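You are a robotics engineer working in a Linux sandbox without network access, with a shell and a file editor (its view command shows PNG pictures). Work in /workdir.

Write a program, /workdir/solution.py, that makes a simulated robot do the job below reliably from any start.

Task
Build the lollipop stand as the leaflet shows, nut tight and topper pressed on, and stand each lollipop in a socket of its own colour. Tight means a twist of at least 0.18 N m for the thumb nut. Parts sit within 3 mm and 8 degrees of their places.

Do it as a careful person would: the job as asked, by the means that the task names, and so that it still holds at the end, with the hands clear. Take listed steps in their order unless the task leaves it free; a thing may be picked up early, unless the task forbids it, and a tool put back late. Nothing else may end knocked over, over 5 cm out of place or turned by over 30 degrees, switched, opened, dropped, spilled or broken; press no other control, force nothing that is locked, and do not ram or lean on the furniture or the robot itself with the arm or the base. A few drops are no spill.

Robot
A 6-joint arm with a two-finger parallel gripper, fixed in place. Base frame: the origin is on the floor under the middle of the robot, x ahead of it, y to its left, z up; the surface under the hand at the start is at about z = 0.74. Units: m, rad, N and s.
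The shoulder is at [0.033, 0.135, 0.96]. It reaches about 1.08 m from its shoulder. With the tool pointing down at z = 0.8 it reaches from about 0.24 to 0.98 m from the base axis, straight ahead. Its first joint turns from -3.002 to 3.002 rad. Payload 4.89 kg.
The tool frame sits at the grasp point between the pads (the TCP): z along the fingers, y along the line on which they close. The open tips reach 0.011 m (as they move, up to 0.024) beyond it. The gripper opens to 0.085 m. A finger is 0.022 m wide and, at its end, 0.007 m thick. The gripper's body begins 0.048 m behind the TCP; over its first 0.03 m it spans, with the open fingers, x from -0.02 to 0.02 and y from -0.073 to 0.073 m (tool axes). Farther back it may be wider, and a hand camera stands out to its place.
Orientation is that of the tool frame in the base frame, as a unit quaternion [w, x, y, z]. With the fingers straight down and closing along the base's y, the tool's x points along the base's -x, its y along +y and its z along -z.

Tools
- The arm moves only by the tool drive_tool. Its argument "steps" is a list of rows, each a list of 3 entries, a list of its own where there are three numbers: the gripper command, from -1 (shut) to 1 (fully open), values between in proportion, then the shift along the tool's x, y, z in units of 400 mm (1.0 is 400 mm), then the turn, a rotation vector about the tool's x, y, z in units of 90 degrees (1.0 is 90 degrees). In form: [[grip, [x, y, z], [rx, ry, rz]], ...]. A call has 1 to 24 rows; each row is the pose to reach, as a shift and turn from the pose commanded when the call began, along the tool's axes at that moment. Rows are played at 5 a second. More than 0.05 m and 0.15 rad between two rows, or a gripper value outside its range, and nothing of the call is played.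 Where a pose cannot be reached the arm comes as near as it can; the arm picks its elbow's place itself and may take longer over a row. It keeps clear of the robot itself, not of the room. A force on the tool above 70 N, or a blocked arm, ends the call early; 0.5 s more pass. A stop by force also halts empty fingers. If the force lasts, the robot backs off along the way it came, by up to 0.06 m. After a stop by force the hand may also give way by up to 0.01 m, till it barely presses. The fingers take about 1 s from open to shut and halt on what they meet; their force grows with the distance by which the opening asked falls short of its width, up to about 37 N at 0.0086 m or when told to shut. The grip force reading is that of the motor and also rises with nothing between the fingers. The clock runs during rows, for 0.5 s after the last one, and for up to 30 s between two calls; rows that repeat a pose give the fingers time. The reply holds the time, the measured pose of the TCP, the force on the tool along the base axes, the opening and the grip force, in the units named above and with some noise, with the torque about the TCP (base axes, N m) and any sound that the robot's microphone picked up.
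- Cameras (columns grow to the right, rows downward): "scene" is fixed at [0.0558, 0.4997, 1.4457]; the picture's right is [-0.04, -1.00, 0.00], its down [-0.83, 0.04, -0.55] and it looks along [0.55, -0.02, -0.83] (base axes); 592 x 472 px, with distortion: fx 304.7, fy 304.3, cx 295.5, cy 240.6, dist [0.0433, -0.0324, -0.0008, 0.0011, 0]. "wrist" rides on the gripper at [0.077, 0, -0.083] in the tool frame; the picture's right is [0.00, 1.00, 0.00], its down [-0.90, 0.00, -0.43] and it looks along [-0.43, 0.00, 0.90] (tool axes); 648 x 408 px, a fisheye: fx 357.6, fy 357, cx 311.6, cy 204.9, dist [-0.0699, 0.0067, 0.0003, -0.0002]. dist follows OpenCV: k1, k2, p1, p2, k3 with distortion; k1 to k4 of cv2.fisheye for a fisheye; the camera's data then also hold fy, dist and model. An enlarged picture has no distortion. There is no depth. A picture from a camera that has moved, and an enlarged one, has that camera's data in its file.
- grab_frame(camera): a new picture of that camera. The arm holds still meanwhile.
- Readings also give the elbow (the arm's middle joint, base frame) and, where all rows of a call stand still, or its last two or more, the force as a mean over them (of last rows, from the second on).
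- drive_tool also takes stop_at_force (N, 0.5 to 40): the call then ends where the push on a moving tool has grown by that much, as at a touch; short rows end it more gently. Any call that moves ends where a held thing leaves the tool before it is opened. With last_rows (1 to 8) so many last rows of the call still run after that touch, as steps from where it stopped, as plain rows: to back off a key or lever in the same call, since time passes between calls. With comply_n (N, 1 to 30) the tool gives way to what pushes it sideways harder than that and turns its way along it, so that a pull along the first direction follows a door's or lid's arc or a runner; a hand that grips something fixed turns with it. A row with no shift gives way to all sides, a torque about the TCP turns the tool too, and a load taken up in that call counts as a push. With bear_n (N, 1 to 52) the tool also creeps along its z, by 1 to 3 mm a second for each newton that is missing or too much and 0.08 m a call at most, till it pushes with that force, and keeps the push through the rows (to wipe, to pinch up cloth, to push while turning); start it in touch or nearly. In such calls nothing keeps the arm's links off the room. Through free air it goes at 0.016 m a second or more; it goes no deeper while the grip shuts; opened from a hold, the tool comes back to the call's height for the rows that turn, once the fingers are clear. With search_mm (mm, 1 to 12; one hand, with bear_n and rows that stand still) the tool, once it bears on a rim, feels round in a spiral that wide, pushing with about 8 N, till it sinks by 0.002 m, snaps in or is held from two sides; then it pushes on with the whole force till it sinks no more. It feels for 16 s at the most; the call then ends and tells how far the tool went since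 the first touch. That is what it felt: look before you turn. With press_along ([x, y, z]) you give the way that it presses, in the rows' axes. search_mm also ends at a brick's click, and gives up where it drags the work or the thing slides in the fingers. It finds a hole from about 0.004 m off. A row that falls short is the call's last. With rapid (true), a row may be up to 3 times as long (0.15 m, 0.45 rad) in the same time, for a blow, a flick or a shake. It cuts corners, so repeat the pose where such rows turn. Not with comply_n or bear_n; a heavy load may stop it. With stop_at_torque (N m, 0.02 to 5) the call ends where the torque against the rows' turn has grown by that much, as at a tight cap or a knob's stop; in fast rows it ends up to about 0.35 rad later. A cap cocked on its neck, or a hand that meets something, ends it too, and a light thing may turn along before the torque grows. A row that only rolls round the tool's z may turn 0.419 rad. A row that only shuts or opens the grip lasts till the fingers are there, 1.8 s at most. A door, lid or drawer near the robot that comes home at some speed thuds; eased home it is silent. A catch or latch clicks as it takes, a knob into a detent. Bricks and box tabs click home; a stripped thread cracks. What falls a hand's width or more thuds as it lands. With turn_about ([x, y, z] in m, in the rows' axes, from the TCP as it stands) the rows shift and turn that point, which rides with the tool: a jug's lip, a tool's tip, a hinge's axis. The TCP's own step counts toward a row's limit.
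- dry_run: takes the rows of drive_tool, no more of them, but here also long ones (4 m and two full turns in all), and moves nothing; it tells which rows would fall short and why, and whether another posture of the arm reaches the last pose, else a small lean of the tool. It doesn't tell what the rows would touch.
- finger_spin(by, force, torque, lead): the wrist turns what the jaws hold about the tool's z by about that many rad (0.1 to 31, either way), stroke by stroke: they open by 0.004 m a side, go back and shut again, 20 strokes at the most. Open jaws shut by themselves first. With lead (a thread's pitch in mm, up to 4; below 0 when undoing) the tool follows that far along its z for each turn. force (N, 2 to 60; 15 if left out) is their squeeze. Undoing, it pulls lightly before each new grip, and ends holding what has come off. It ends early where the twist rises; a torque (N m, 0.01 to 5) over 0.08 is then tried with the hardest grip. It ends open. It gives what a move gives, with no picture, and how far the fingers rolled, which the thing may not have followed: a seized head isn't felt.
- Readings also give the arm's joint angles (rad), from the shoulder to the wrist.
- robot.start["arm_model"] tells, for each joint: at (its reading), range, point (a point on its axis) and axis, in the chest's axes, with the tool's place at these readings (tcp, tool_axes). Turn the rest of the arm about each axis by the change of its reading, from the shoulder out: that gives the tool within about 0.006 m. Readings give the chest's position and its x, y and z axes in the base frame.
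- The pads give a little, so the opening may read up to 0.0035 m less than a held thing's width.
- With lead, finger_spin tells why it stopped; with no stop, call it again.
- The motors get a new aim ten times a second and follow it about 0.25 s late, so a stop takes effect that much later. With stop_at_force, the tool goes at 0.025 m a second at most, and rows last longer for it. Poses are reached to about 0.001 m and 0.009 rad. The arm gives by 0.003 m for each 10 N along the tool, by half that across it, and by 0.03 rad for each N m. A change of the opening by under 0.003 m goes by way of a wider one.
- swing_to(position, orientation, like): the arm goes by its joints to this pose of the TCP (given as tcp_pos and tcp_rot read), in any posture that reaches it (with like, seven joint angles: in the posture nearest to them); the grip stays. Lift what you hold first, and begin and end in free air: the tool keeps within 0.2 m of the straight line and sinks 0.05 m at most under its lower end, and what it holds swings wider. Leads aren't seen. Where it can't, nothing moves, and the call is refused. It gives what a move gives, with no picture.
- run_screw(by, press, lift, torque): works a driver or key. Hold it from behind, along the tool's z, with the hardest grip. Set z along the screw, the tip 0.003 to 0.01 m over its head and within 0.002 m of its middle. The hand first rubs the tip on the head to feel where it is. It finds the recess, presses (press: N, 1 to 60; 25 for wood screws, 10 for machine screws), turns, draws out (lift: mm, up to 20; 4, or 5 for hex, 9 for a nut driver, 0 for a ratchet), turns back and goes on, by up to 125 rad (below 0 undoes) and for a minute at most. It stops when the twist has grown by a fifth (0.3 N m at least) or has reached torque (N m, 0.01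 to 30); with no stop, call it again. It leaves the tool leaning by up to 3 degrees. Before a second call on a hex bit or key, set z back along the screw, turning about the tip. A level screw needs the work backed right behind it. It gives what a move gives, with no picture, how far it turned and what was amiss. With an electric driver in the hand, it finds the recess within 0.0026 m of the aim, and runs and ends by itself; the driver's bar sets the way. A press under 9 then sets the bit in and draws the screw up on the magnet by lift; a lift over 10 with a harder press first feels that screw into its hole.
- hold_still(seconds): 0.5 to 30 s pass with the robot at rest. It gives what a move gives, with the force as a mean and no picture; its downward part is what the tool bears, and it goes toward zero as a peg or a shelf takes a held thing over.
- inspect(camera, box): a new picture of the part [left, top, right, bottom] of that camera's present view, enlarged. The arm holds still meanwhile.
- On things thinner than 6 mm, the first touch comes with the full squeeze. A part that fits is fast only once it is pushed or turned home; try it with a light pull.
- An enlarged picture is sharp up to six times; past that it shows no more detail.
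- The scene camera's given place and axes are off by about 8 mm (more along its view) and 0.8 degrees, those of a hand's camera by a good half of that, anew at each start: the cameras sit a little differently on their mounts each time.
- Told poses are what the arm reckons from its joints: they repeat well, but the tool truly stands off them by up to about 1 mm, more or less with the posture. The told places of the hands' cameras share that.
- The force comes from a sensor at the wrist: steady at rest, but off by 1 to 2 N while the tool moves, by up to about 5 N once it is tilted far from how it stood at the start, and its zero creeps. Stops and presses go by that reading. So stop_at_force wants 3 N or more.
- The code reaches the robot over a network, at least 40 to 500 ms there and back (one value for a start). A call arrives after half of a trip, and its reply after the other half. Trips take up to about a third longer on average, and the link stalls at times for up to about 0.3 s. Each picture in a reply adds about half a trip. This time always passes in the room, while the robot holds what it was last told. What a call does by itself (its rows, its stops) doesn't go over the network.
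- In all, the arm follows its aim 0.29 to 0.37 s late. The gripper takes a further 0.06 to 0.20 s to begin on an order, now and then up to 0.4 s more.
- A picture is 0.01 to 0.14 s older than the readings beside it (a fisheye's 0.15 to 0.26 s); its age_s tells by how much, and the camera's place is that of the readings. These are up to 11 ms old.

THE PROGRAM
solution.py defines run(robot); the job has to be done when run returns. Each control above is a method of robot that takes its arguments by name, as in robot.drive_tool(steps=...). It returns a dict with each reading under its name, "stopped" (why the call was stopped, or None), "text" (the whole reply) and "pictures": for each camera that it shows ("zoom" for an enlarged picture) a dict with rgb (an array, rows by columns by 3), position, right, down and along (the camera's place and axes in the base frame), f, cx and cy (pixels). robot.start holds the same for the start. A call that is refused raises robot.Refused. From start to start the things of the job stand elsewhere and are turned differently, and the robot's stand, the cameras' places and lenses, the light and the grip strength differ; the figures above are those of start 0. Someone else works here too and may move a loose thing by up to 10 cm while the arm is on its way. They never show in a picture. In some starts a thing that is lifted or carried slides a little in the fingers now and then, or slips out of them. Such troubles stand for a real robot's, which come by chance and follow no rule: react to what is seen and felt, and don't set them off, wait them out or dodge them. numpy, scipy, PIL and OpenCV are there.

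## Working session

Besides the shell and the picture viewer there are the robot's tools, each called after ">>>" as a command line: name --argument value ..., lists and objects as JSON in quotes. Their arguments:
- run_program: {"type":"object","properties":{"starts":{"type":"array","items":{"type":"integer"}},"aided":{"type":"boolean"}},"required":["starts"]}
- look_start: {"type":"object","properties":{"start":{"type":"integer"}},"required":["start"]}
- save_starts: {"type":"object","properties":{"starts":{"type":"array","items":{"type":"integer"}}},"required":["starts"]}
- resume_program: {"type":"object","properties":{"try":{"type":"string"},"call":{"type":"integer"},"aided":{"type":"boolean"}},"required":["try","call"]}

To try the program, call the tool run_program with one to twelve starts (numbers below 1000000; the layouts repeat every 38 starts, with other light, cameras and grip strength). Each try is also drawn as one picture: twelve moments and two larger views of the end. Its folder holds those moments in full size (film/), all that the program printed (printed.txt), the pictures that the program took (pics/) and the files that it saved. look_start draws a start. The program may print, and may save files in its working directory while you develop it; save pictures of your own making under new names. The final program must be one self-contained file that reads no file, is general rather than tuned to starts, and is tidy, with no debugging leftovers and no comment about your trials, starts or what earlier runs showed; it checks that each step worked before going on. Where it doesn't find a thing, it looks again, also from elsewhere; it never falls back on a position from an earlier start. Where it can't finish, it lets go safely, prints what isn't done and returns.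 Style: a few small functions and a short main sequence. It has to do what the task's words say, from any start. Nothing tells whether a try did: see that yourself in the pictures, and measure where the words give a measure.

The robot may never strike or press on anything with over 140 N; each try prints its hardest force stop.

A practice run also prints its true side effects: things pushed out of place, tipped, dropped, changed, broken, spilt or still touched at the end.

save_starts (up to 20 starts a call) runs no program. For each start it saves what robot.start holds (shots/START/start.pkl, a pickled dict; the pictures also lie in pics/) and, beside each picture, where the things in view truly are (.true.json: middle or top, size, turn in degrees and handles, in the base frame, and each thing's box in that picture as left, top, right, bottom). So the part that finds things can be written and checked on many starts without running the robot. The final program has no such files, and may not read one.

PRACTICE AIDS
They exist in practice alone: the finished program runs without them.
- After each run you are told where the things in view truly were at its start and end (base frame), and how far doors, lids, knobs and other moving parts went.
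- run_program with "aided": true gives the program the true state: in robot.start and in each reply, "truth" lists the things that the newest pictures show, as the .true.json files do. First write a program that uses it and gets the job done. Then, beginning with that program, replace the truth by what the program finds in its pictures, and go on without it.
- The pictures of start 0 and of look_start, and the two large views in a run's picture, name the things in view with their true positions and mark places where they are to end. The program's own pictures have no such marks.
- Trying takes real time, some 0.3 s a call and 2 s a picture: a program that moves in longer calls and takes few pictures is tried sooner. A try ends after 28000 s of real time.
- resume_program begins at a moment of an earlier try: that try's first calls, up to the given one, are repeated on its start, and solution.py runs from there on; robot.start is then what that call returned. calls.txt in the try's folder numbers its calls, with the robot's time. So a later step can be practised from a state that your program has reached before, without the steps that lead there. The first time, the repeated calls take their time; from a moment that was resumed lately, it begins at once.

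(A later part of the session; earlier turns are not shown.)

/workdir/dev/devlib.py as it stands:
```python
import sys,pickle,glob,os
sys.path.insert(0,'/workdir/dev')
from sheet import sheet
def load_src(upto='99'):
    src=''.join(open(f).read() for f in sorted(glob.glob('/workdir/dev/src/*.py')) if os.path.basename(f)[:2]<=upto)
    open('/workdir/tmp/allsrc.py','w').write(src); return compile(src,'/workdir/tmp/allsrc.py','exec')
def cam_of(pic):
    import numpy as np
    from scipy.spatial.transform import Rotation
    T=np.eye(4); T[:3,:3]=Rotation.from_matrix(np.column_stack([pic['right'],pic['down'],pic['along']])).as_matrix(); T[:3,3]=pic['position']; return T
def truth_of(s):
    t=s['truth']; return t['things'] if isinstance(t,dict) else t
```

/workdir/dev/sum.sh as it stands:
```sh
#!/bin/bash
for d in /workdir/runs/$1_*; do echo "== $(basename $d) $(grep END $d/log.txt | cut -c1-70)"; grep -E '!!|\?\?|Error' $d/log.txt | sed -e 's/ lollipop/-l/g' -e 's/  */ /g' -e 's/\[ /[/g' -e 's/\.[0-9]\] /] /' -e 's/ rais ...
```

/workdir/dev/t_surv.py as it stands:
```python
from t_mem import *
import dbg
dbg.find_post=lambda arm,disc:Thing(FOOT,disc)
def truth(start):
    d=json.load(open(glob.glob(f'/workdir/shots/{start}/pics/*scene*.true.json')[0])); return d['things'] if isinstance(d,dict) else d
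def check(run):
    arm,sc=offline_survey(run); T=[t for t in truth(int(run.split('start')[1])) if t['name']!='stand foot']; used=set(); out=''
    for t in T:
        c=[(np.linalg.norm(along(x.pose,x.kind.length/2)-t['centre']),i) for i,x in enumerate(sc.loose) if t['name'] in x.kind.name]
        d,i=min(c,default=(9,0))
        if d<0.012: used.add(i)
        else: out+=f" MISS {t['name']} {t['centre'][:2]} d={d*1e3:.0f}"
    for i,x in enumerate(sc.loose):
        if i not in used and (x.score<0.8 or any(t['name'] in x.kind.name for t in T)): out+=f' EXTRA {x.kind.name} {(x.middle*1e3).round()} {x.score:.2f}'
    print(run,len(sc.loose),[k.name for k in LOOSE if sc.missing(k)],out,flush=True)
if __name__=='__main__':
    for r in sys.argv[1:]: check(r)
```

```bash
cd /workdir; dev/sum.sh 041 30
```

```text
== 041_start1111 [ 720 1447.1] END real 1745s cpu 144s pictures 320 MB 422
[68 167] !! long sleeve slipped out of the fingers
[128 293] !! collar is not seen in the hand
[130 296] !! collar slipped out of the fingers
[143 325] !! collar is not where it was
[147 332] !! collar is not where it was
[159 359] ?? DROP collar [-52. 27. 208.]
[162 364] !! collar slipped out of the fingers
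[174 386] ?? ON TIER [('collar', array([-61., 37., 4.]), np.float64(0.79))]
[177 395] !! collar is not where it was
[188 416] ?? ON TIER [('collar', array([-61., 36., 4.]), np.float64(0.67))]
[191 426] !! collar is not where it was
[195 434] !! collar is not where it was
[201 445] !! collar is not where it was
[213 468] !! collar is not where it was
[217 477] !! collar is not where it was
[229 499] !! collar is not where it was
[235 512] !! collar is not where it was
[247 535] !! collar is not where it was
[261 567] !! collar is not where it was
[267 578] !! collar is not where it was
[279 601] !! collar is not where it was
[283 609] !! collar is not where it was
[312 664] !! collar is not where it was
[324 688] ?? ON TIER [('collar', array([-61., 37., 4.]), np.float64(0.58))]
[342 725] !! collar is not where it was
[350 740] !! collar is not where it was
[373 784] !! collar is not where it was
[384 805] ?? ON TIER [('collar', array([-61., 36., 4.]), np.float64(0.61))]
[429 890] !! collar is not where it was
[440 911] ?? ON TIER [('collar', array([-61., 36., 4.]), np.float64(0.4))]
== 041_start1228 [1265 2395.6] END real 3388s cpu 187s pictures 432 MB 425
[35 86] ?? DROP short sleeve [-46. 53. 215.]
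[38 90] !! short sleeve slipped out of the fingers
[92 202] ?? DROP long sleeve [-81. 60. 227.]
[95 207] !! long sleeve slipped out of the fingers
[109 230] ?? ON TIER [('long sleeve', array([-64., 6., 13.]), 0.93)]
[116 245] ?? HOLD CHANGED long sleeve [-5.3 -0.2 7.5] #39
[153 318] !! collar slipped out of the fingers
[348 742] !! topper is not where it was
[368 781] ?? DROP topper [21. 99. 215.]
[371 786] !! topper slipped out of the fingers
[427 901] ?? DROP yellow-l [-49. -80. 160.]
[430 906] !! yellow-l slipped out of the fingers
[480 1001] ?? HOLD CHANGED green-l [-4.1 -5.5 1.2] #110
[482 1008] ?? DROP green-l [57. 54. 263.]
[485 1012] !! green-l slipped out of the fingers
[584 1192] ?? HOLD CHANGED yellow-l [-2.2 5.7 1.3] #139
[604 1238] ?? DROP orange-l [-19. -80. 239.]
[607 1242] !! orange-l slipped out of the fingers
[637 1301] !! orange-l is not where it was
[660 1348] ?? HOLD CHANGED orange-l [-7. 1.3 4.4] #163
[707 1438] ?? HOLD CHANGED purple-l [1.9 -5.2 0.1] #177
[722 1465] ?? DROP purple-l [62. -5. 317.]
[725 1469] !! purple-l slipped out of the fingers
[763 1535] !! purple-l is not where it was
[801 1602] !! purple-l is not where it was
[824 1641] !! purple-l is not where it was
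[883 1740] !! purple-l is not where it was
[942 1840] !! purple-l is not where it was
[999 1934] !! purple-l is not in sight
[1057 2031] !! purple-l is not in sight
 twist True n=136 ... 22 2 18 15 14 12 09 07 0 -01]
== 041_start1267 [ 226  412.4] END real 564s cpu 41s pictures 100 MB 331
[51 118] ?? DROP large tier [-73. 62. 213.]
[54 122] !! large tier slipped out of the fingers
[111 217] !! large tier is not in sight
[168 314] !! large tier is not in sight
[225 411] !! large tier is not in sight
[225 411] !! large tier is not in sight
[225 411] !! GIVE UP Traceback (most recent call last):
== 041_start1384 [1142 2518.9] END real 3366s cpu 181s pictures 378 MB 356
[43 106] ?? MOVE FOOT by [22.5 39. 0. ]
[64 158] ?? foot off site by [-0.3 0.3 -0. ]
[104 254] ?? DROP small tier [-2. 39. 208.]
[107 259] !! small tier slipped out of the fingers
[158 363] ?? DROP thumb nut [-3. 49. 213.]
[161 368] !! thumb nut slipped out of the fingers
[296 757] ?? DROP topper [-5. 115. 250.]
[299 762] !! topper slipped out of the fingers
[332 837] ?? DROP green-l [-77. 54. 283.]
[335 842] !! green-l slipped out of the fingers
[361 904] ?? DROP green-l [13. -36. 348.]
[364 909] !! green-l slipped out of the fingers
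[391 973] ?? HOLD CHANGED green-l [-21.5 -4.1 -51.4] #95
[391 973] !! green-l does not go into its place
[522 1260] ?? DROP red-l [-86. -29. 220.]
[525 1265] !! red-l slipped out of the fingers
[562 1345] ?? DROP red-l [-103. -8. 160.]
[565 1350] !! red-l slipped out of the fingers
[635 1482] !! green-l is not in sight
[692 1589] !! green-l is not in sight
[749 1697] !! green-l is not in sight
[749 1697] !! green-l is not in sight
[785 1787] ?? DROP orange-l [102. 10. 216.]
[788 1792] !! orange-l slipped out of the fingers
[826 1875] ?? HOLD CHANGED orange-l [11.7 8.6 -23.6] #253
[826 1875] !! orange-l does not go into its place
[887 2016] ?? DROP purple-l [94. -66. 267.]
[890 2021] !! purple-l slipped out of the fingers
[1003 2247] !! green-l is not in sight
[1060 2354] !! green-l is not in sight
 twist True n=84 ... 23 24 22 29 31 21 46 52 01 -01]
== 041_start1462 [ 282  551.5] END real 699s cpu 47s pictures 119 MB 344
[29 73] !! short sleeve is not where it was
[46 108] !! short sleeve is not where it was
[73 166] ?? MISSED foot short 140.9 short sleeve
[107 241] ?? DROP long sleeve [-81. -8. 201.]
[110 246] !! long sleeve slipped out of the fingers
[167 346] !! long sleeve is not in sight
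[224 448] !! long sleeve is not in sight
[281 550] !! long sleeve is not in sight
[281 550] !! long sleeve is not in sight
[281 550] !! GIVE UP Traceback (most recent call last):
== 041_start1500 [ 225  501.3] END real 648s cpu 50s pictures 72 MB 331
[35 89] ?? DROP short sleeve [-1. 43. 214.]
[38 94] !! short sleeve slipped out of the fingers
[158 358] !! fingers did not close on the thumb nut
[178 400] ?? DROP thumb nut [75. 92. 179.]
[181 404] !! thumb nut slipped out of the fingers
[196 439] !! TROUBLE there is no way to bring the thumb nut to its place
[210 469] !! TROUBLE there is no way to bring the thumb nut to its place
[224 499] !! TROUBLE there is no way to bring the thumb nut to its place
[224 499] !! TROUBLE there is no way to bring the thumb nut to its place
[224 499] !! GIVE UP Traceback (most recent call last):
== 041_start1601 [ 373  729.2] END real 937s cpu 65s pictures 142 MB 330
[35 85] ?? DROP short sleeve [-64. 99. 205.]
[38 90] !! short sleeve slipped out of the fingers
[54 119] !! short sleeve is not where it was
[160 336] ?? DROP thumb nut [-11. 45. 214.]
[163 341] !! thumb nut slipped out of the fingers
[174 360] ?? ON TIER [('thumb nut', array([-23., 43., 14.]), 0.59)]
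[177 369] !! thumb nut is not where it was
[220 440] !! thumb nut is not in sight
[232 463] ?? ON TIER [('thumb nut', array([-23., 43., 14.]), np.float64(0.72))]
[246 496] !! thumb nut does not go into its place
[268 547] !! thumb nut is not where it was
[274 557] !! thumb nut is not where it was
[284 575] !! thumb nut is not where it was
[292 589] !! thumb nut is not where it was
[317 631] !! thumb nut is not in sight
[372 727] !! thumb nut is not in sight
[372 727] !! thumb nut is not in sight
[372 727] !! GIVE UP Traceback (most recent call last):
== 041_start2047 [ 699 1603.5] END real 2230s cpu 119s pictures 167 MB 440
[297 723] ?? DROP topper [-58. 94. 233.]
[300 729] !! topper slipped out of the fingers
[484 1131] ?? DROP orange-l [-19. -89. 233.]
[487 1137] !! orange-l slipped out of the fingers
[511 1190] ?? DROP orange-l [-10. -85. 240.]
[514 1196] !! orange-l slipped out of the fingers
[537 1245] ?? HOLD CHANGED orange-l [4. 0.1 -4.9] #119
[555 1286] ?? DROP purple-l [-81. -26. 245.]
[558 1292] !! purple-l slipped out of the fingers
[579 1343] ?? DROP purple-l [-63. -43. 228.]
[582 1348] !! purple-l slipped out of the fingers
[619 1431] ?? HOLD CHANGED orange-l [31.1 5.4 -32.6] #143
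[619 1431] !! orange-l does not go into its place
 twist True n=137 ... 18 18 12 15 21 28 37 44 -02 -03]
```

```bash
cd /workdir; cat dev/src/40_plan.py; cat dev/dbg.py dev/t_nogrip.py; ls runs/041_start1500/shots | tail -3; tail -30 runs/041_start1500/log.txt | cut -c1-200
```

```text
# ---------------------------------------------------------------- keeping clear

BACK_OFF, MAX_REACH = 0.025, 0.808


class Relief:
    """How high things stand over each point of the table. Whatever is above it can come straight down."""

    CELL, CORNER, SIZE = 0.002, np.array([-0.8, -1.4]), 1400

    def __init__(self, solids, ground=TABLE):
        self.solids, self.ground, self.maps = sorted(solids, key=lambda points: points[:, 2].max()), ground, {}

    def widened(self, margin):
        if margin not in self.maps:
            heights = self.maps[margin] = np.full((self.SIZE, self.SIZE), self.ground, np.float32)
            for points in self.solids:
                rim = cv2.convexHull(np.int32(16 * (points[:, :2] - self.CORNER) / self.CELL))
                top = max(points[:, 2].max(), self.ground)
                cv2.fillConvexPoly(heights, rim, top, shift=4)
                cv2.polylines(heights, [rim], True, top, int(2 * margin / self.CELL), shift=4)
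        return self.maps[margin]

    def rise(self, points, margin):
        """How far each set of points has to rise to clear what stands within this margin of it."""
        cells = np.int32((points[..., :2] - self.CORNER) / self.CELL + 0.5).clip(0, self.SIZE - 1)
        return (self.widened(margin)[cells[..., 1], cells[..., 0]] - points[..., 2]).max(-1)


ALOFT = Relief([], TABLE + 0.265)  # over everything that belongs on the table


def skin(solids, spacing):
    """Points all over the faces of these lofts."""
    points = []
    for corners in solids:
        counts = [int(np.linalg.norm(np.diff(corners, axis=axis), axis=-1).max() / spacing) + 2 for axis in range(3)]
        grid = np.einsum("ai,bj,ck,ijkd->abcd", *[np.linspace([1, 0], [0, 1], count) for count in counts], corners)
        outside = np.ones(counts, bool)
        outside[1:-1, 1:-1, 1:-1] = False
        points.append(grid[outside])
    return np.concatenate(points)


@lru_cache(None)
def finger_points(width, gap):
    """Where the fingers pass between this opening and this grip."""
    return skin(finger_solids(gap) + finger_solids(width)[:2] + finger_solids(width)[4:6], 0.007)


def part_points(kind):
    rims = np.concatenate([piece.points[::3] for piece in kind.shape])
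    return np.concatenate([rims * scale for scale in (1, 0.75, 0.5, 0.25)])


BODY_POINTS = skin(BODY_SOLIDS + CAMERA_SOLIDS, 0.014)
BODY_POINTS = np.concatenate([BODY_POINTS, BODY_POINTS - BACK_OFF * UP])
HAND_POINTS = np.concatenate([BODY_POINTS, finger_points(0, FULL_GAP)])


def line(poses, step=0.04):
    """Rows along these poses, at most a step and 0.13 rad apart."""
    poses = np.asarray(poses)
    turns = rotvec_of(np.swapaxes(poses[:-1, :3, :3], 1, 2) @ poses[1:, :3, :3])
    shifts = np.diff(place_of(poses), axis=0)
    efforts = np.maximum(np.linalg.norm(shifts, axis=1) / step, np.linalg.norm(turns, axis=1) / 0.13) + 1e-9
    ends = np.cumsum(efforts)
    marks = np.linspace(0, ends[-1], int(ends[-1]) + 2)[1:]
    leg = np.searchsorted(ends, marks).clip(0, len(ends) - 1)
    share = (1 - (ends[leg] - marks) / efforts[leg])[:, None]
    return list(frame(place_of(poses[leg]) + share * shifts[leg], poses[leg, :3, :3] @ turn(share * turns[leg])))


def within_reach(tools):
    """These poses, drawn toward the shoulder where they are too far and away from it where too near."""
    for _ in range(5):
        arm = posture(tools)
        outward = np.maximum(-arm.room, 0) - np.maximum(arm.reach - MAX_REACH - 0.003, 0)
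        tools = shifted(tools, outward[..., None] * unit((place_of(tools) - SHOULDER) * [1, 1, 0]))
    return tools


def made_safe(tools, relief, points):
    """These poses, raised until the arm and these points of the tool are well clear."""
    rise = np.maximum(relief.rise(apply(tools, points), 0.016) + 0.02, relief.rise(posture(tools).links, 0.07) + 0.07)
    return shifted(tools, np.maximum(rise, 0)[..., None] * UP)


def crossing(start, end, relief, points):
    """Rows that take the tool straight up, over whatever is in the way, and straight down."""
    ends = np.array([start, end])
    rolls, offsets = posture(ends).roll, place_of(ends) - SHOULDER
    size = max(apart(*offsets) / 0.015, abs(rolls[1] - rolls[0]) / 0.1, angle_between(*axis_of(ends)) / 0.06)
    blend = np.linspace([1, 0], [0, 1], int(size) + 2)
    level = blend @ offsets * [1, 1, 0]
    level = unit(level) * np.maximum(apart(level, 0), blend @ np.minimum(apart(offsets, 0), 0.45))[:, None]
    tools = tool_pose(SHOULDER + level + blend @ offsets * UP, unit(blend @ axis_of(ends)), blend @ rolls)
    for _ in range(2):
        heights = maximum_filter1d(made_safe(tools, relief, points)[:, 2, 3], 5)
        tools[:, 2, 3] = np.minimum(np.maximum.accumulate(heights), np.maximum.accumulate(heights[::-1])[::-1])
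        tools = within_reach(tools)
    up, down = (within_reach(shifted(low, np.linspace(0, high[2, 3] - low[2, 3], 8)[1:, None] * UP))
                for low, high in ((start, tools[0]), (end, tools[-1])))
    return line([start, *up, tools[0]]) + line(tools) + line([tools[-1], *down[::-1], end])


# ---------------------------------------------------------------- choosing how to hold a part

LEANS, SPINS = np.radians(np.arange(-10, 131, 10)), np.radians(np.arange(0, 360, 10))
OPENINGS = ((0.018, 0.005, 0), (0.014, 0.002, 0.7), (0.007, 0.002, 2))  # beyond the part's width, margin, cost
SKEWS = [(np.pi, 1.1, 3, 2)] + [(side * skew, 0.8, most, cost) for side in (-1, 1)  # turn, range of leans, cost
                                for skew, most, cost in ((0.55, 3, 2), (0.8, 1.3, 5))]
HALT_COST = 6

Grip = namedtuple("Grip", "cost tool gap kind")


@dataclass(eq=False)
class Spot:
    """Where a part may be put: a pose on a host, or on the table without one."""
    seat: np.ndarray
    host: Thing = None
    depth: float = 0  # how far the part slides on to its seat
    onward: float = 0  # the cost of taking it on from there

    @property
    def pose(self):
        return self.host.pose @ self.seat if self.host else self.seat


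@lru_cache(None)
def holds(kind):
    """Tool poses in a part's frame, for each lean from its axis and each spin about it, with what each
    lean costs. A ball's stem should be in the camera's sight; to be laid down it may also be gripped askew."""
    axes = turn(np.outer(np.pi - LEANS, [0, 1, 0]))
    pad = 0.0013 + PAD_HALF * (abs(np.cos(LEANS)) + abs(np.sin(LEANS)))
    heights = np.where(LEANS < 1.6, np.maximum(kind.grip, pad), np.minimum(kind.grip, kind.length - pad))
    middles = np.outer(heights, UP) + [kind.aside, 0, 0]
    leaning = frame(middles - (tip_reach(kind.width) - PAD_HALF) * axes[:, :, 2], axes)
    by_stick = kind.width < 0.01
    costs = np.where(by_stick & (LEANS < 1.1), np.inf, 8 * kind.has_ball * np.maximum(0.4 - LEANS, 0))
    ways = [(leaning, costs)]
    for skew, least, most, cost in SKEWS[:1 if by_stick else None] * kind.has_ball:
        chosen = leaning[(least < LEANS) & (LEANS < most)]
        ways.append((spun(chosen, skew), np.full(len(chosen), cost)))
    leaning, costs = map(np.concatenate, zip(*ways))
    return spun(np.eye(4), SPINS) @ leaning[:, None], costs[:, None]


def judge(relief, kind, tools):
    """For each tool pose: its cost (endless where it won't do), the pose raised as far as the
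    fingers need, and the opening to use there."""
    arm, tilt, skew = posture(tools), np.pi - tilt_of(tools), abs(tools[..., 2, 1])
    raised = posture(shifted(tools, 0.06 * UP))
    reach, room = np.maximum(arm.reach, raised.reach), np.minimum(arm.room, raised.room)
    strain = ((tilt / 0.7) ** 2 + (skew / 0.2) ** 2 + 0.1 * abs(arm.roll) + (np.maximum(reach - 0.76, 0) / 0.04) ** 2
              + (np.maximum(0.06 - room, 0) / 0.04) ** 2)
    good = (tilt < 1.02) & (skew < 0.38) & (reach < MAX_REACH) & (room > 0) & (abs(arm.roll) < 3)
    for margin, cost in ((0.07, 3), (0.06, 4), (0.05, np.inf)):
        strain[good] += np.where(relief.rise(arm.links[good], margin) > -margin, cost, 0)
    good[good] = relief.rise(apply(tools[good], BODY_POINTS), 0.008) < -0.006
    most_rise = 0.0085 if kind.has_ball else min(0.006, 0.35 * kind.length)
    costs, rises = np.full((2, len(OPENINGS)) + good.shape, np.inf)
    for level, (extra, margin, cost) in enumerate(OPENINGS):
        fingers = apply(tools[good], finger_points(kind.width, kind.width + extra))
        rises[level][good] = rise = np.maximum(relief.rise(fingers, margin) + 0.0012, 0)
        costs[level][good] = np.where(rise < most_rise, strain[good] + cost + rise / 0.003, np.inf)
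    best = costs.argmin(0)
    rise = np.minimum(np.take_along_axis(rises, best[None], 0)[0], 1)
    return Grip(costs.min(0), shifted(tools, rise[..., None] * UP), kind.width + np.array(OPENINGS)[best, 0], kind)


def effort(tools, present):
    """The cost of getting to these tool poses."""
    rolled = abs(posture(tools).roll - posture(present).roll)
    tilted = angle_between(axis_of(tools), axis_of(present))
    return 0.3 * rolled + 0.6 * tilted + 2 * apart(place_of(tools), place_of(present)) + (rolled + tilted > 0.1)


def cheapest(grips, extra):
    total = grips.cost + extra
    best = np.unravel_index(total.argmin(), total.shape)
    return Grip(total[best], grips.tool[best], grips.gap[best], grips.kind)


def cost_of_spot(relief, kind, spot):
    """The cost of putting a part there, for each hold that it may come in."""
    cost = judge(relief, kind, spot.pose @ holds(kind)[0]).cost
    if kind.keyed and spot.host:
        return np.minimum(cost, np.roll(cost, len(SPINS) // 2, 1))
    return cost.min(1, keepdims=True) + 0 * SPINS


def pick_options(thing, obstacles):
    """Every grip on a thing where it is. A ring that lies on its side may be stood on either end."""
    kind, ends = thing.kind, [thing]
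    if kind.keyed:
        obstacles = obstacles + [piece.points for piece in thing.pieces if piece.colour not in (None, "hole")]
    if kind.reversible and on_its_side(tilt_of(thing.pose)):
        ends.append(thing.reversed)
    grips = judge(Relief(obstacles), kind, np.array([end.pose for end in ends])[:, None, None] @ holds(kind)[0])
    return grips._replace(cost=grips.cost + holds(kind)[1])


def plan_route(scene, thing, obstacles, goals, present):
    """The best grip on a thing, and the spots to take it to: the goals and, where it has to change
    its hold on the way, halts. Without goals, any halt will do."""
    kind, relief, picks = thing.kind, Relief(obstacles), pick_options(thing, obstacles)
    onward = reduce(np.minimum, [cost_of_spot(relief, kind, goal) for goal in goals], np.inf)
    direct = cheapest(picks, onward).cost <= picks.cost.min() + HALT_COST + 2
    later = relief if goals else Relief(obstacles + solids_of(scene.stand_before(kind)))
    halts = [] if direct else scene.halts(kind, later)
    costs = [cost_of_spot(later, kind, halt) for halt in halts]
    for _ in range(3):
        for halt, cost in zip(halts, costs):
            halt.onward = HALT_COST + (cost + holds(kind)[1] + (onward if goals else 0)).min()
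            onward = np.minimum(onward, cost + halt.onward)
    failures = sum(close_to(picks.tool, tool) for tool in scene.failed_grips)
    return cheapest(picks, onward + effort(picks.tool, present) + 20 * failures), goals + halts


def plan_pick(scene, thing, goals, present):
    """The best route for a thing. One that is hemmed in is first lifted out by its stick or with the pads' edge."""
    obstacles = solids_of(scene.things(but=thing))
    plans = [plan_route(scene, thing, obstacles, goals, present)]
    for kind in OTHER_GRIPS.get(thing.kind, []) if plans[0][0].cost > 30 else []:
        onward = min([cost_of_spot(Relief(obstacles), thing.kind, goal).min() for goal in goals], default=0)
        grip, halts = plan_route(scene, Thing(kind, thing.pose), obstacles, [], present)
        plans.append((grip._replace(cost=grip.cost + 20 + onward), halts))
    return min(plans, key=lambda plan: plan[0].cost)


def plan_put(scene, kind, hold, spots, present):
    """The best of these spots for a part that has this pose in the hand, and the grip that leaves it there."""
    relief, options = Relief(solids_of(scene.things())), [(Grip(np.inf, None, None, kind), None)]
    for spot in spots:
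        tools = spun(spot.pose, np.array([0, np.pi]) if kind.keyed and spot.host else SPINS) @ inv(hold)
        options.append((cheapest(judge(relief, kind, tools), spot.onward + effort(tools, present)), spot))
    return min(options, key=lambda option: option[0].cost)
from devlib import *
exec(load_src('60'))
np.set_printoptions(precision=1,suppress=True,linewidth=200)
KINDS={k.name:k for k in LOOSE+[FOOT,RACK,TRAY,LEAFLET,WALL]}
def un(l): return [Thing(KINDS[n],p) for n,p in l]
class FakeArm(Arm):
    def __init__(s,d):
        s.pose=s.aim=d['tool']; s.width=d['width']; s.fix=d['fix']; s.balance=d['balance']; s.held=(un(d['held']) or [None])[0]
def load(run,n,later=None):
    d=pickle.load(open(glob.glob(f'/workdir/runs/{run}/shots/{n:03d}.pkl')[0],'rb'))
    d['pic']['rgb']=cv2.imdecode(d['pic']['rgb'],1)
    e=d if later is None else pickle.load(open(glob.glob(f'/workdir/runs/{run}/shots/{later:03d}.pkl')[0],'rb'))
    if later: d.update(fix=e['fix'],balance=e['balance'])
    arm=FakeArm(d); sc=None
    if e['scene']:
        sc=Scene.__new__(Scene); sc.rack,sc.tray,sc.leaflet,sc.wall=un(e['scene']['fixtures']); sc.stand=un(e['scene']['stand']); sc.foot=sc.stand[0]; sc.loose=un(e['scene']['loose']); sc.bare=e['scene']['bare']; sc.doubts=[]; sc.floor=Relief([sc.rack.pieces[0].points, sc.tray.pieces[0].points]); sc.failed_grips=[]
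    if arm.balance is None: arm.balance=white_balance([d['pic']])
    return arm,sc,View(d['pic'],arm.balance,arm.fix).behind(hand_solids(d['tool'],d['width']))
def draw(v,things,reach=0.002,im=None):
    if im is None:
        im=np.clip(v.rgb*(110/v.level),0,255).astype('u1')[:,:,::-1].copy()
        cv2.drawContours(im,cv2.findContours(v.blind,cv2.RETR_LIST,cv2.CHAIN_APPROX_NONE)[0],-1,(255,255,0),1)
    for t in things:
        if t.kind is WALL: continue
        e=match_edges(v,t.pose,t.kind.shape,reach); p=v.project(apply(t.pose,e.points)); m=abs(misses(e,t.pose))
        for q,c,x in zip(p,e.clear,m): cv2.circle(im,tuple((q*8).round().astype(int)),8,(0,255,0) if c and x<1.2 else (0,255,255) if c else (0,0,255),-1,cv2.LINE_AA,3)
    return im
def show(run,ns,cols=3,w=648,later=None):
    ims=[]
    for n in ns:
        arm,sc,v=load(run,n,later); th=(sc.things() if sc else [])+([Thing(arm.held.kind,arm.pose@arm.held.pose)] if arm.held else [])
        im=draw(v,th); cv2.putText(im,str(n),(5,25),0,.8,(0,0,255),2); ims.append(im)
    sheet(ims,'/workdir/tmp/a.png',cols,w)
if __name__=='__main__':
    ns=list(map(int,sys.argv[2:])); show(sys.argv[1],ns,3,648 if len(ns)<=3 else 540)
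from t_surv import *
run,n,kind=sys.argv[1],int(sys.argv[2]),KINDS[sys.argv[3]]
arm,sc,v=load(run,n)
for t in sc.loose_parts(kind):
    print(t.middle*1e3,'tilt',np.degrees(tilt_of(t.pose)).round(),'r',apart(t.middle,SHOULDER).round(3),'axis vs radial',np.degrees(bearing(axis_of(t.pose))-bearing(t.middle-SHOULDER)).round())
    ob=solids_of(sc.things(but=t)); free=pick_options(t,[]).cost; print('all',pick_options(t,ob).cost.min(),'none',free.min(),'per hold',free.min((0,2)))
    for o in sc.things(but=t):
        c=pick_options(t,solids_of([o])).cost.min()
        if c>free.min()+.5: print('  blocked by',o.kind.name,c)
    goals=[Spot(frame(STACK[kind]*UP),sc.foot,STUD_TOP-STACK[kind])] if kind in STACK else free_sockets(sc.stand,sc.tiers).get(kind,[])
    g,spots=plan_pick(sc,t,goals,arm.pose); print('route',g.cost,g.kind.width,[round(float(s.onward),1) for s in spots])
070.pkl
071.pkl
072.pkl
[ 170  380.4] PICK thumb nut [568. 625. 749.] tilt 0 goals 1
[ 172  387.4]   #53 confirm thumb nut s 0.90 moved [ 1.2 -0.9  0.1] tilt 0
[ 173  389.4]    grasp  cost 0.2 gap 48 lean [0. 0.] tool tilt 0
[ 177  397.1]   #54 hold s [1.0] grip [ 0.2  0.4 15.5] lean [ 0.  -0.2] tip moved [ 0.3  0.7 -0.5] w 29.9
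[ 178  400.1] ?? DROP thumb nut [ 75.  92. 179.]
[ 179  401.3]     drive_tool   ['heard: thud'] F [0.4, 0.2, -1.0] z 0.9701 w 0.0437 
[ 181  404.9] !! TROUBLE the thumb nut slipped out of the fingers
[ 193  430.1]   #59 find_stand [0.88, 0.95, 0.83] [(array([0.1, 0.1, 0.2]), -0.0), (array([0.1, 0.1, 0.2]), 0.1), (array([0. , 0. , 0.3]), 0.0)]
[ 193  430.1]   #59 observe: gone [] new [('thumb nut', array([396., 444., 749.]), 0.8)]
[ 196  439.1]   #60 confirm thumb nut s 0.76 moved [ 0.1  0.1 -0. ] tilt 0
[ 196  439.1] !! TROUBLE there is no way to bring the thumb nut to its place
[ 207  460.3]   #65 find_stand [0.88, 0.95, 0.83] [(array([ 0.,  0., -0.]), -0.0), (array([ 0.1,  0. , -0.1]), -0.0), (array([ 0.1,  0.1, -0.2]), -0.1)]
[ 210  469.1]   #66 confirm thumb nut s 0.80 moved [-0.2 -0.   0. ] tilt 0
[ 210  469.1] !! TROUBLE there is no way to bring the thumb nut to its place
[ 221  490.5]   #71 find_stand [0.88, 0.94, 0.83] [(array([-0.1, -0. ,  0.1]), -0.0), (array([-0.1, -0. ,  0. ]), -0.0), (array([-0.1, -0.1,  0.1]), 0.0)]
[ 224  499.4]   #72 confirm thumb nut s 0.80 moved [0.2 0.1 0. ] tilt 0
[ 224  499.4] !! TROUBLE there is no way to bring the thumb nut to its place
[ 224  499.4] !! TROUBLE there is no way to bring the thumb nut to its place
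[ 224  499.4] !! GIVE UP Traceback (most recent call last):
  File "solution.py", line 1873, in run
    build_stand(arm, scene)
    ~~~~~~~~~~~^^^^^^^^^^^^
  File "solution.py", line 1828, in build_stand
    bring(arm, scene, kind, [Spot(frame(height * UP), scene.foot, STUD_TOP - height)])
    ~~~~~^^^^^^^^^^^^^^^^^^^^^^^^^^^^^^^^^^^^^^^^^^^^^^^^^^^^^^^^^^^^^^^^^^^^^^^^^^^^^
  File "solution.py", line 1694, in bring
    raise Trouble(failure or f"the {kind.name} was set down too often")
<run_path>.Trouble: there is no way to bring the thumb nut to its place

[ 225  501.3] END real 648s cpu 50s pictures 72 MB 331
```

```bash
cd /workdir; cat dev/src/00_head.py dev/src/10_models.py
```

```text
"""Build the lollipop stand as the leaflet shows and stand the lollipops in their sockets.

Parts are found with the wrist camera: colours give a first guess and a model of each part is
then fitted to the edges in the pictures. Poses are 4 x 4 matrices in the base frame; a part's
own z runs along its axis, from the end that goes down in the finished stand.
"""
from collections import namedtuple
from contextlib import suppress
from copy import copy
from dataclasses import dataclass, replace
from functools import lru_cache, reduce
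from itertools import product

import cv2
import numpy as np
from numpy.linalg import inv
from scipy.ndimage import maximum_filter1d
from scipy.optimize import least_squares
from scipy.spatial.transform import Rotation

cv2.setNumThreads(1)


class Trouble(Exception):
    """A step did not work."""
    tries = 1  # how many tries it uses up


class DeadEnd(Trouble):
    """A step did not work, and trying again is not likely to help."""
    tries = 4


class NotThere(Trouble):
    """A close look did not show a part where it was thought to be."""


# ---------------------------------------------------------------- geometry

UP = np.array([0.0, 0.0, 1.0])
TABLE = 0.74


def unit(v):
    v = np.asarray(v, float)
    return v / np.maximum(np.linalg.norm(v, axis=-1, keepdims=True), 1e-12)


def heading(angle):
    angle = np.asarray(angle, float)
    return np.stack([np.cos(angle), np.sin(angle), 0 * angle], -1)


def bearing(v):
    return np.arctan2(v[..., 1], v[..., 0])


def angle_between(a, b):
    return np.arccos(np.clip((unit(a) * unit(b)).sum(-1), -1, 1))


def turn(rotvec):
    return Rotation.from_rotvec(rotvec).as_matrix()


def rotvec_of(matrix):
    return Rotation.from_matrix(matrix).as_rotvec()


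def frame(place, axes=np.eye(3)):
    place, axes = np.asarray(place, float), np.asarray(axes, float)
    pose = np.zeros(np.broadcast_shapes(place.shape[:-1], axes.shape[:-2]) + (4, 4))
    pose[..., :3, :3], pose[..., :3, 3], pose[..., 3, 3] = axes, place, 1
    return pose


def place_of(pose):
    return pose[..., :3, 3]


def axis_of(pose):
    return pose[..., :3, 2]


def shifted(pose, by):
    return frame(place_of(pose) + by, pose[..., :3, :3])


def apply(pose, points):
    return np.asarray(points) @ np.swapaxes(pose[..., :3, :3], -1, -2) + pose[..., None, :3, 3]


def along(pose, height):
    """The point at this height on a pose's own z axis."""
    return place_of(pose) + height * axis_of(pose)


def spun(pose, angles):
    """The pose turned about its own axis by each of these angles."""
    return pose @ frame(np.zeros(3), turn(np.multiply.outer(angles, UP)))


def tilt_of(pose):
    return angle_between(axis_of(pose), UP)


def twist(six):
    return frame(six[:3], turn(six[3:]))


def close_to(a, b, distance=0.02):
    """Whether poses are within this distance and 0.3 rad of each other."""
    alike = (a[..., :3, :3] * b[..., :3, :3]).sum((-1, -2)) > 1 + 2 * np.cos(0.3)
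    return alike & (np.linalg.norm(place_of(a) - place_of(b), axis=-1) < distance)


def apart(a, b):
    """The level distance between points."""
    return np.linalg.norm((np.asarray(a) - b)[..., :2], axis=-1)


# ---------------------------------------------------------------- the parts

Piece = namedtuple("Piece", "colour points")  # convex; one without a colour only hides and obstructs


def lathe(colour, *rings, at=(0, 0), sides=40):
    """A round piece from pairs of radius and height. Pieces are given in mm."""
    circle = heading(np.arange(sides) * 2 * np.pi / sides)
    return Piece(colour, np.concatenate([r * circle + [at[0], at[1], h] for r, h in rings]) / 1000)


def ball(colour, radius, height):
    return lathe(colour, *[(radius * np.sin(a), height - radius * np.cos(a)) for a in np.linspace(0.1, 3.04, 17)])


def block(colour, xs, ys, zs):
    return Piece(colour, np.array(list(product(xs, ys, zs))) / 1000)


@dataclass(eq=False)
class Kind:
    name: str
    shape: list
    colour: str = None  # it is first spotted as a round patch of this colour ...
    radius: float = 0  # ... and this radius, ...
    middle: float = 0  # ... at this height on its axis
    width: float = 0  # between the pads, ...
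    grip: float = 0  # ... at this height on its axis
    rests: list = ()  # the tilt of its axis and the height of its middle, for each way in which it may lie
    keyed: bool = False  # its turn about its axis matters, up to half a turn
    sockets: tuple = ()  # colour and mouth of each
    count: int = 1
    aside: float = 0  # how far off its axis the middle of the pads lies

    @property
    def length(self):
        return max(piece.points[:, 2].max() for piece in self.shape)

    @property
    def is_lollipop(self):
        return self.colour in LOLLIPOPS

    @property
    def has_ball(self):
        return self.is_lollipop or self is TOPPER

    @property
    def reversible(self):
        return self in (SHORT_SLEEVE, LONG_SLEEVE, COLLAR)


@dataclass(eq=False)
class Thing:
    kind: Kind
    pose: np.ndarray
    score: float = 1.0

    @property
    def middle(self):
        return along(self.pose, self.kind.middle)

    @property
    def in_socket(self):
        return self.kind.is_lollipop and tilt_of(self.pose) < 0.4

    @property
    def reversed(self):
        return Thing(self.kind, self.pose @ frame(self.kind.length * UP, turn([np.pi, 0, 0])))

    @property
    def pieces(self):
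        return [Piece(piece.colour, apply(self.pose, piece.points)) for piece in self.kind.shape]


def solids_of(things):
    return [piece.points for thing in things for piece in thing.pieces]


def tier(name, radius, ring, first, colours):
    spots = ring * heading(np.radians(first) + np.arange(2 * len(colours)) * np.pi / len(colours))
    shape = [lathe("white", (radius, 0), (radius, 5), sides=96), lathe(None, (16, 5), (16, 30)),
             block("hole", (-7.5, 7.5), (-4.5, 4.5), (30,))]
    shape += [lathe(colour, (7.2, 5), (7.2, 25), at=spot) for colour, spot in zip(2 * colours, spots)]
    return Kind(name, shape, "white", radius / 1000, 0.005, 0.032, 0.021, [(0, 0.005)], keyed=True,
                sockets=tuple(zip(2 * colours, spots / 1000 + 0.025 * UP)))


def sleeve(name, length, grip):
    shape = [lathe("pink", (13.5, 0), (13.5, length)), lathe("hole", (8.5, length))]
    return Kind(name, shape, "pink", 0.0135, length / 2000, 0.027, grip,
                [(0, length / 2000), (np.pi / 2, 0.0135)])


def lollipop(colour):
    shape = [ball(colour, 12.85, 81), lathe(colour, (13.2, 78.7), (13.2, 83.3)), lathe(colour, (4.7, 58), (2.6, 64)),
             lathe(colour, (2.6, 64), (2.6, 69)), lathe("grey", (1.3, 0), (2, 0.7), (2, 58))]
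    return Kind(colour + " lollipop", shape, colour, 0.013, 0.081, 0.027, 0.081, [(1.434, 0.0132)], count=2)


def rack():
    spots = 62 * np.array([(x, y, 0) for y in (-1, 0, 1) for x in (-1.5, -0.5, 0.5, 1.5) if y < 1 or abs(x) < 1])
    shape = [block("wood", (-109, 109), (-79.5, 79.5), (0, 8)), block(None, (-14, 14), (-104, 104), (0, 6))]
    shape += [lathe("white", (6.3, 8), (6.3, 29.5), at=spot) for spot in spots]
    return Kind("rack", shape, sockets=tuple(("white", spot / 1000 + 0.0295 * UP) for spot in spots))


DISC = lathe("pink", (70, 2), (70, 8.5), (69.55, 9.55), (68.5, 10), sides=96)
POST_END = [block("metal", (-7, 7), (-4, 4), (158.5,)), lathe("metal", (3, 160), (3, 193), (2, 194))]
FOOT = Kind("foot", [DISC, block(None, (-7, 7), (-4, 4), (10, 160)), POST_END[1]], "pink", 0.07, 0.01, keyed=True)
SHORT_SLEEVE = sleeve("short sleeve", 22, 0.013)
LONG_SLEEVE = sleeve("long sleeve", 60, 0.036)
LARGE_TIER = tier("large tier", 88, 76, 0, ["red", "yellow", "green"])
SMALL_TIER = tier("small tier", 55, 44, 45, ["purple", "orange"])
COLLAR = Kind("collar", [lathe("metal", (14, 8)), lathe(None, (13, 0), (13, 6)), lathe("hole", (3.5, 8))],
              "grey", 0.014, 0.004, 0.028, 0.006, [(0, 0.004), (np.pi / 2, 0.014)])
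NUT = Kind("thumb nut", [lathe("dark", (14.75, 4.5), (14.75, 14)), lathe(None, (7, 0), (7, 4.5)),
                         lathe("hole", (3.27, 14)), lathe("hole", (3.27, 0))],
           "black", 0.015, 0.009, 0.0295, 0.009, [(0, 0.009), (np.pi / 2, 0.015), (np.pi, 0.005)])
TOPPER = Kind("topper", [ball("pink", 23.85, 52), lathe("white", (25.1, 48), (25.1, 56)),
                         lathe("pink", (8, 0), (8, 30)), lathe("hole", (3.2, 0))],
              "pink", 0.024, 0.052, 0.048, 0.052, [(0, 0.052), (1.24, 0.024), (np.pi, 0.0195)])
LOLLIPOPS = {colour: lollipop(colour) for colour in ("green", "yellow", "red", "orange", "purple")}
STICK_GRIPS = ((0.004, 0.044), (0.004, 0.025), (0.0066, 0.054))  # width and height; the last is at the wrapper's neck
OTHER_GRIPS = {kind: [replace(kind, width=width, grip=grip) for width, grip in STICK_GRIPS]
               for kind in LOLLIPOPS.values()} | {kind: [replace(kind, aside=0.009)] for kind in (COLLAR, NUT)}
BY_THE_HOLE = {COLLAR: replace(COLLAR, colour="black", radius=0.0035)}  # how it is spotted on white
FINGERTIPS = replace(COLLAR, name="fingertips", width=0, grip=0)  # nothing, held by the very ends of shut fingers
RACK = rack()
TRAY = Kind("tray", [block("wood", (-137, 137), (-25.5, 25.5), (0, 8)), block(None, (-160, 160), (-14, 14), (0, 6))]
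            + [lathe(None, (7.5, 8), (7.5, 15), at=(x, 0)) for x in range(-110, 111, 55)])
LEAFLET = Kind("leaflet", [Piece("white", np.array([
    (x, 0.097 + side * 0.097 * (1 - rise), 0.266 * rise) for x in (-0.218, 0.218) for side in (-1, 1)
    for rise in (step / 6, (step + 1) / 6)])) for step in range(6)])
WALL = Kind("wall", [block(None, (-2000, 2000), (190, 2000), (0, 1500))])

# The leaflet's order, with the height above the table at which each part comes to rest on the post.
STACK = {SHORT_SLEEVE: 0.018, LARGE_TIER: 0.04, LONG_SLEEVE: 0.07, SMALL_TIER: 0.13, COLLAR: 0.16, NUT: 0.174,
         TOPPER: 0.185}
LOOSE = list(STACK) + list(LOLLIPOPS.values())
NAMED = {kind.name: kind for kind in LOOSE}
POST_TOP, STUD_TOP, NUT_TIGHT, SOCKET_DEPTH = 0.16, 0.194, 0.1675, 0.02


# ---------------------------------------------------------------- the arm and the hand

SHOULDER = np.array([0.06, 0.0, 0.96])
UPPER_ARM, FOREARM, WRIST_SIDE, WRIST_LINK, HAND = 0.425, 0.392, 0.134, 0.100, 0.2418
FULL_GAP, PAD_HALF = 0.085, 0.011
EYE = np.array([0.077, 0, -0.083])  # the camera in the tool's frame

Posture = namedtuple("Posture", "reach room roll links")


def wrist_axes(place, z):
    """The wrist's centre from the shoulder, the arm's outward direction, and that of the last link."""
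    wrist = place - HAND * z - SHOULDER
    pan = bearing(wrist) - np.arcsin(WRIST_SIDE / np.maximum(apart(wrist, 0), WRIST_SIDE))
    return wrist, heading(pan), unit(np.cross(z, heading(pan + np.pi / 2)))


def posture(tool):
    """For a tool pose: how far the arm stretches, how much nearer the tool could come before the elbow
    folds up or meets the robot's body, the last joint's angle, and points along the links."""
    wrist, out, link = wrist_axes(place_of(tool), axis_of(tool))
    bend, side = wrist - WRIST_LINK * link, np.cross(UP, out)
    end = bend - WRIST_SIDE * side
    reach = np.linalg.norm(end, axis=-1, keepdims=True)
    share = np.clip((reach ** 2 + UPPER_ARM ** 2 - FOREARM ** 2) / (2 * reach * UPPER_ARM), -1, 1)
    elbow = UPPER_ARM * (share * unit(end) + np.sqrt(1 - share ** 2) * np.cross(unit(end), side))
    forearm = np.linspace(end, elbow, 14) + 0.007 * side
    links = [wrist + 0.05 * axis_of(tool), wrist, *np.linspace(bend, end, 5), *forearm, elbow + WRIST_SIDE * side]
    roll = np.arctan2((tool[..., :3, 1] * link).sum(-1), -(tool[..., :3, 0] * link).sum(-1))
    lean = np.arctan2((elbow * out).sum(-1), elbow[..., 2])
    least_lean = np.interp(bearing(out), [0.2, 0.55, 1.2, 2], [-0.7, -0.25, -0.23, 0])
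    room = np.min([UPPER_ARM * (lean - least_lean), reach[..., 0] - 0.17, (end * out).sum(-1) - 0.06], 0)
    return Posture(reach[..., 0], room, roll, np.stack(links, -2) + SHOULDER)


def tool_pose(place, z, roll):
    """The tool pose with this direction of the fingers and this angle of the last joint."""
    link = wrist_axes(place, z)[2]
    x = -np.cos(roll)[..., None] * link - np.sin(roll)[..., None] * np.cross(z, link)
    return frame(place, np.stack([x, np.cross(z, x), np.broadcast_to(z, x.shape)], -1))


def tip_reach(gap):
    """How far the fingertips stand out beyond the TCP."""
    return np.sqrt(0.0574 ** 2 - (gap / 2 - 0.0057) ** 2) - 0.033


def loft(*ends):
    """The corners of a solid between two rectangles, each as (x from, x to, y from, y to, z) in mm."""
    return np.array([[[(x, y, end[4]) for y in end[2:4]] for x in end[:2]] for end in ends]) / 1000


def finger_solids(gap):
    y, z = 500 * gap, 1000 * tip_reach(gap)
    cuts = [(-11, 11, y, y + 7.5, z), (-11, 11, y, y + 13, z - 9), (-11, 11, y, y + 14, z - 30),
            (-11, 11, y, y + 20, z - 38)]
    finger = [loft(a, b) for a, b in zip(cuts, cuts[1:])]
    finger.append(loft((-19.5, 19.5, y + 1, y + 30, z - 39), (-19.5, 19.5, 6, 74, -70)))
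    return finger + [solid * [1, -1, 1] for solid in finger]


BODY_SOLIDS = [loft((-20, 20, -70, 70, -62), (-20, 20, -70, 70, -95)),
               loft((-32, 32, -38, 38, -68), (-42, 42, -42, 42, -150)),
               loft((-57, -35, -24, 24, -88), (-57, -35, -24, 24, -135))]
CAMERA_SOLIDS = [loft((63, 103, -17, 17, -76), (63, 103, -17, 17, -118)),
                 loft((35, 70, -9, 9, -88), (35, 70, -9, 9, -112))]


def hand_solids(tool, gap):
    """What the hand may hide from its camera."""
    return [apply(tool, solid.reshape(-1, 3)) for solid in finger_solids(gap) + BODY_SOLIDS]
```

```bash
cd /workdir/dev; python3 dbg.py 041_start1500 66 72 71; python3 t_nogrip.py 041_start1500 72 "thumb nut"; cp ../tmp/a.png ../tmp/a1.png; grep -n "DROP" -A60 ../runs/041_start1601/log.txt | sed -n '/thumb nut \[-11/,$p' | cut -c1-170 | head -50
```

```text
[396.4 444.4 749. ] tilt 0.0 r 0.557 axis vs radial -122.0
all inf none 0.001689577587807817 per hold [0.1 0.  0.1 0.3 0.6 1.  inf inf inf inf inf inf inf inf inf]
  blocked by large tier inf
route inf 0.0295 [0.0]
78:[ 160  336.9] ?? DROP thumb nut [-11.  45. 214.]
79-[ 163  341.5] !! TROUBLE the thumb nut slipped out of the fingers
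80-[ 174  360.6]   #55 find_stand [0.81, 0.91, 0.72] [(array([0.3, 1.4, 0.3]), 0.0), (array([-0.2,  0.6,  0.3]), 0.0), (array([ 0.2,  1.4, -0.1]), 0.1)]
81-[ 174  360.6]   #55 shows thumb nut False [0.36]
82-[ 174  360.6] ?? ON TIER [('thumb nut', array([-23.,  43.,  14.]), 0.59)]
83-[ 177  369.1]   #56 confirm thumb nut s 0.51 moved [ 2.2  0.4 -0.1] tilt 91
84-[ 177  369.1] !! TROUBLE the thumb nut is not where it was
85-[ 220  440.7] !! TROUBLE the thumb nut is not in sight
86-[ 232  463.5]   #82 find_stand [0.8, 0.91, 0.69] [(array([ 0. , -0.1,  0.2]), 0.0), (array([ 0. , -0.1,  0. ]), 0.0), (array([-0. , -0.1,  0.2]), 0.1)]
87-[ 232  463.5]   #82 shows thumb nut False [0.28]
88-[ 232  463.5] ?? ON TIER [('thumb nut', array([-23.,  43.,  14.]), np.float64(0.72))]
89-[ 235  471.6]   #83 confirm thumb nut s 0.80 moved [ 0.  -0.6 -0.3] tilt 89
90-[ 235  471.6] PICK thumb nut [549. 421. 889.] tilt 89 goals 1
91-[ 238  479.7]   #84 confirm thumb nut s 0.88 moved [0.2 0.9 0.4] tilt 89
92-[ 239  481.4]    grasp  cost 5.6 gap 44 lean [50.  0.] tool tilt 40
93-[ 243  488.7]   #85 hold s [0.76] grip [ 3.7 -1.1 20.4] lean [50.  0.] tip moved [0.3 0.3 0.2] w 30.1
94-[ 246  496.1]   #86 hold s [0.63, 0.63, 0.69, 0.64, 0.85] grip [ 4.  -1.  22.4] lean [63.  -0.3] tip moved [1.4 0.1 0.3] w 30.1
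95-[ 246  496.1]        host foot [-0.7 -1.  -1.4] turn [-0.  -0.  -0.3] s [0.71, 0.63]
96-[ 246  496.1] !! TROUBLE the thumb nut does not go into its place
97-[ 266  540.8]   #91 find_stand [0.83, 0.93, 0.75] [(array([0.7, 1. , 0.8]), 0.2), (array([0.6, 1. , 0.7]), 0.2), (array([0.6, 1. , 0.7]), 0.1)]
98-[ 266  540.8]   #91 observe: gone [('thumb nut', array([546., 133., 755.]))] new []
99-[ 266  540.8]   #91 observe: gone [] new [('thumb nut', array([549., 138., 755.]), np.float64(0.64))]
100-[ 266  540.8]   #91 observe: gone [('thumb nut', array([549., 138., 755.]))] new [('thumb nut', array([548., 139., 755.]), np.float64(0.67))]
101-[ 266  540.8]   #91 shows thumb nut False [0.33]
102-[ 268  547.2]   #92 confirm thumb nut s 0.68 moved [-0.2 -0.3  0. ] tilt 90
103-[ 268  547.2] !! TROUBLE the thumb nut is not where it was
104-[ 272  553.8]   #94 observe: gone [] new [('thumb nut', array([548., 140., 755.]), np.float64(0.5))]
105-[ 274  557.4]   #95 confirm thumb nut s 0.68 moved [-0.  -1.6  0. ] tilt 90
106-[ 274  557.4]   #95 observe: gone [('thumb nut', array([548., 139., 755.]))] new []
107-[ 274  557.4] !! TROUBLE the thumb nut is not where it was
108-[ 282  571.7]   #99 observe: gone [] new [('thumb nut', array([548., 140., 755.]), np.float64(0.57))]
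109-[ 284  575.0]   #100 confirm thumb nut s 0.68 moved [ 0.2 -0.7  0. ] tilt 91
110-[ 284  575.0]   #100 observe: gone [('thumb nut', array([548., 139., 755.]))] new []
111-[ 284  575.0] !! TROUBLE the thumb nut is not where it was
112-[ 290  585.3]   #103 observe: gone [] new [('thumb nut', array([546., 140., 755.]), np.float64(0.45))]
113-[ 292  589.1]   #104 confirm thumb nut s 0.61 moved [ 1.  -1.1  0. ] tilt 90
114-[ 292  589.1] !! TROUBLE the thumb nut is not where it was
115-[ 317  631.5] !! TROUBLE the thumb nut is not in sight
116-[ 329  654.1]   #121 find_stand [0.84, 0.93, 0.79] [(array([-0.1,  0.1,  0.4]), 0.1), (array([-0.1,  0.1,  0.1]), 0.0), (array([-0. ,  0. ,  0.1]), -0.0)]
117-[ 329  654.1]   #121 observe: gone [] new [('thumb nut', array([548., 138., 755.]), np.float64(0.34))]
118-[ 329  654.1]   #121 observe: gone [('thumb nut', array([548., 138., 755.]))] new []
119-[ 329  654.1]   #121 shows thumb nut False [0.29]
120-[ 331  660.3]   #122 observe: gone [] new [('thumb nut', array([546., 138., 755.]), np.float64(0.3))]
121-[ 333  663.5]   #123 observe: gone [('thumb nut', array([546., 138., 755.]))] new []
122-[ 347  686.8]   #130 observe: gone [] new [('thumb nut', array([546., 140., 755.]), np.float64(0.36))]
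123-[ 349  690.1]   #131 observe: gone [('thumb nut', array([546., 140., 755.]))] new []
124-[ 355  699.5]   #134 observe: gone [] new [('thumb nut', array([548., 138., 755.]), np.float64(0.4))]
125-[ 357  702.7]   #135 observe: gone [('thumb nut', array([548., 138., 755.]))] new []
126-[ 372  727.8] !! TROUBLE the thumb nut is not in sight
127-[ 372  727.8] !! TROUBLE the thumb nut is not in sight
```

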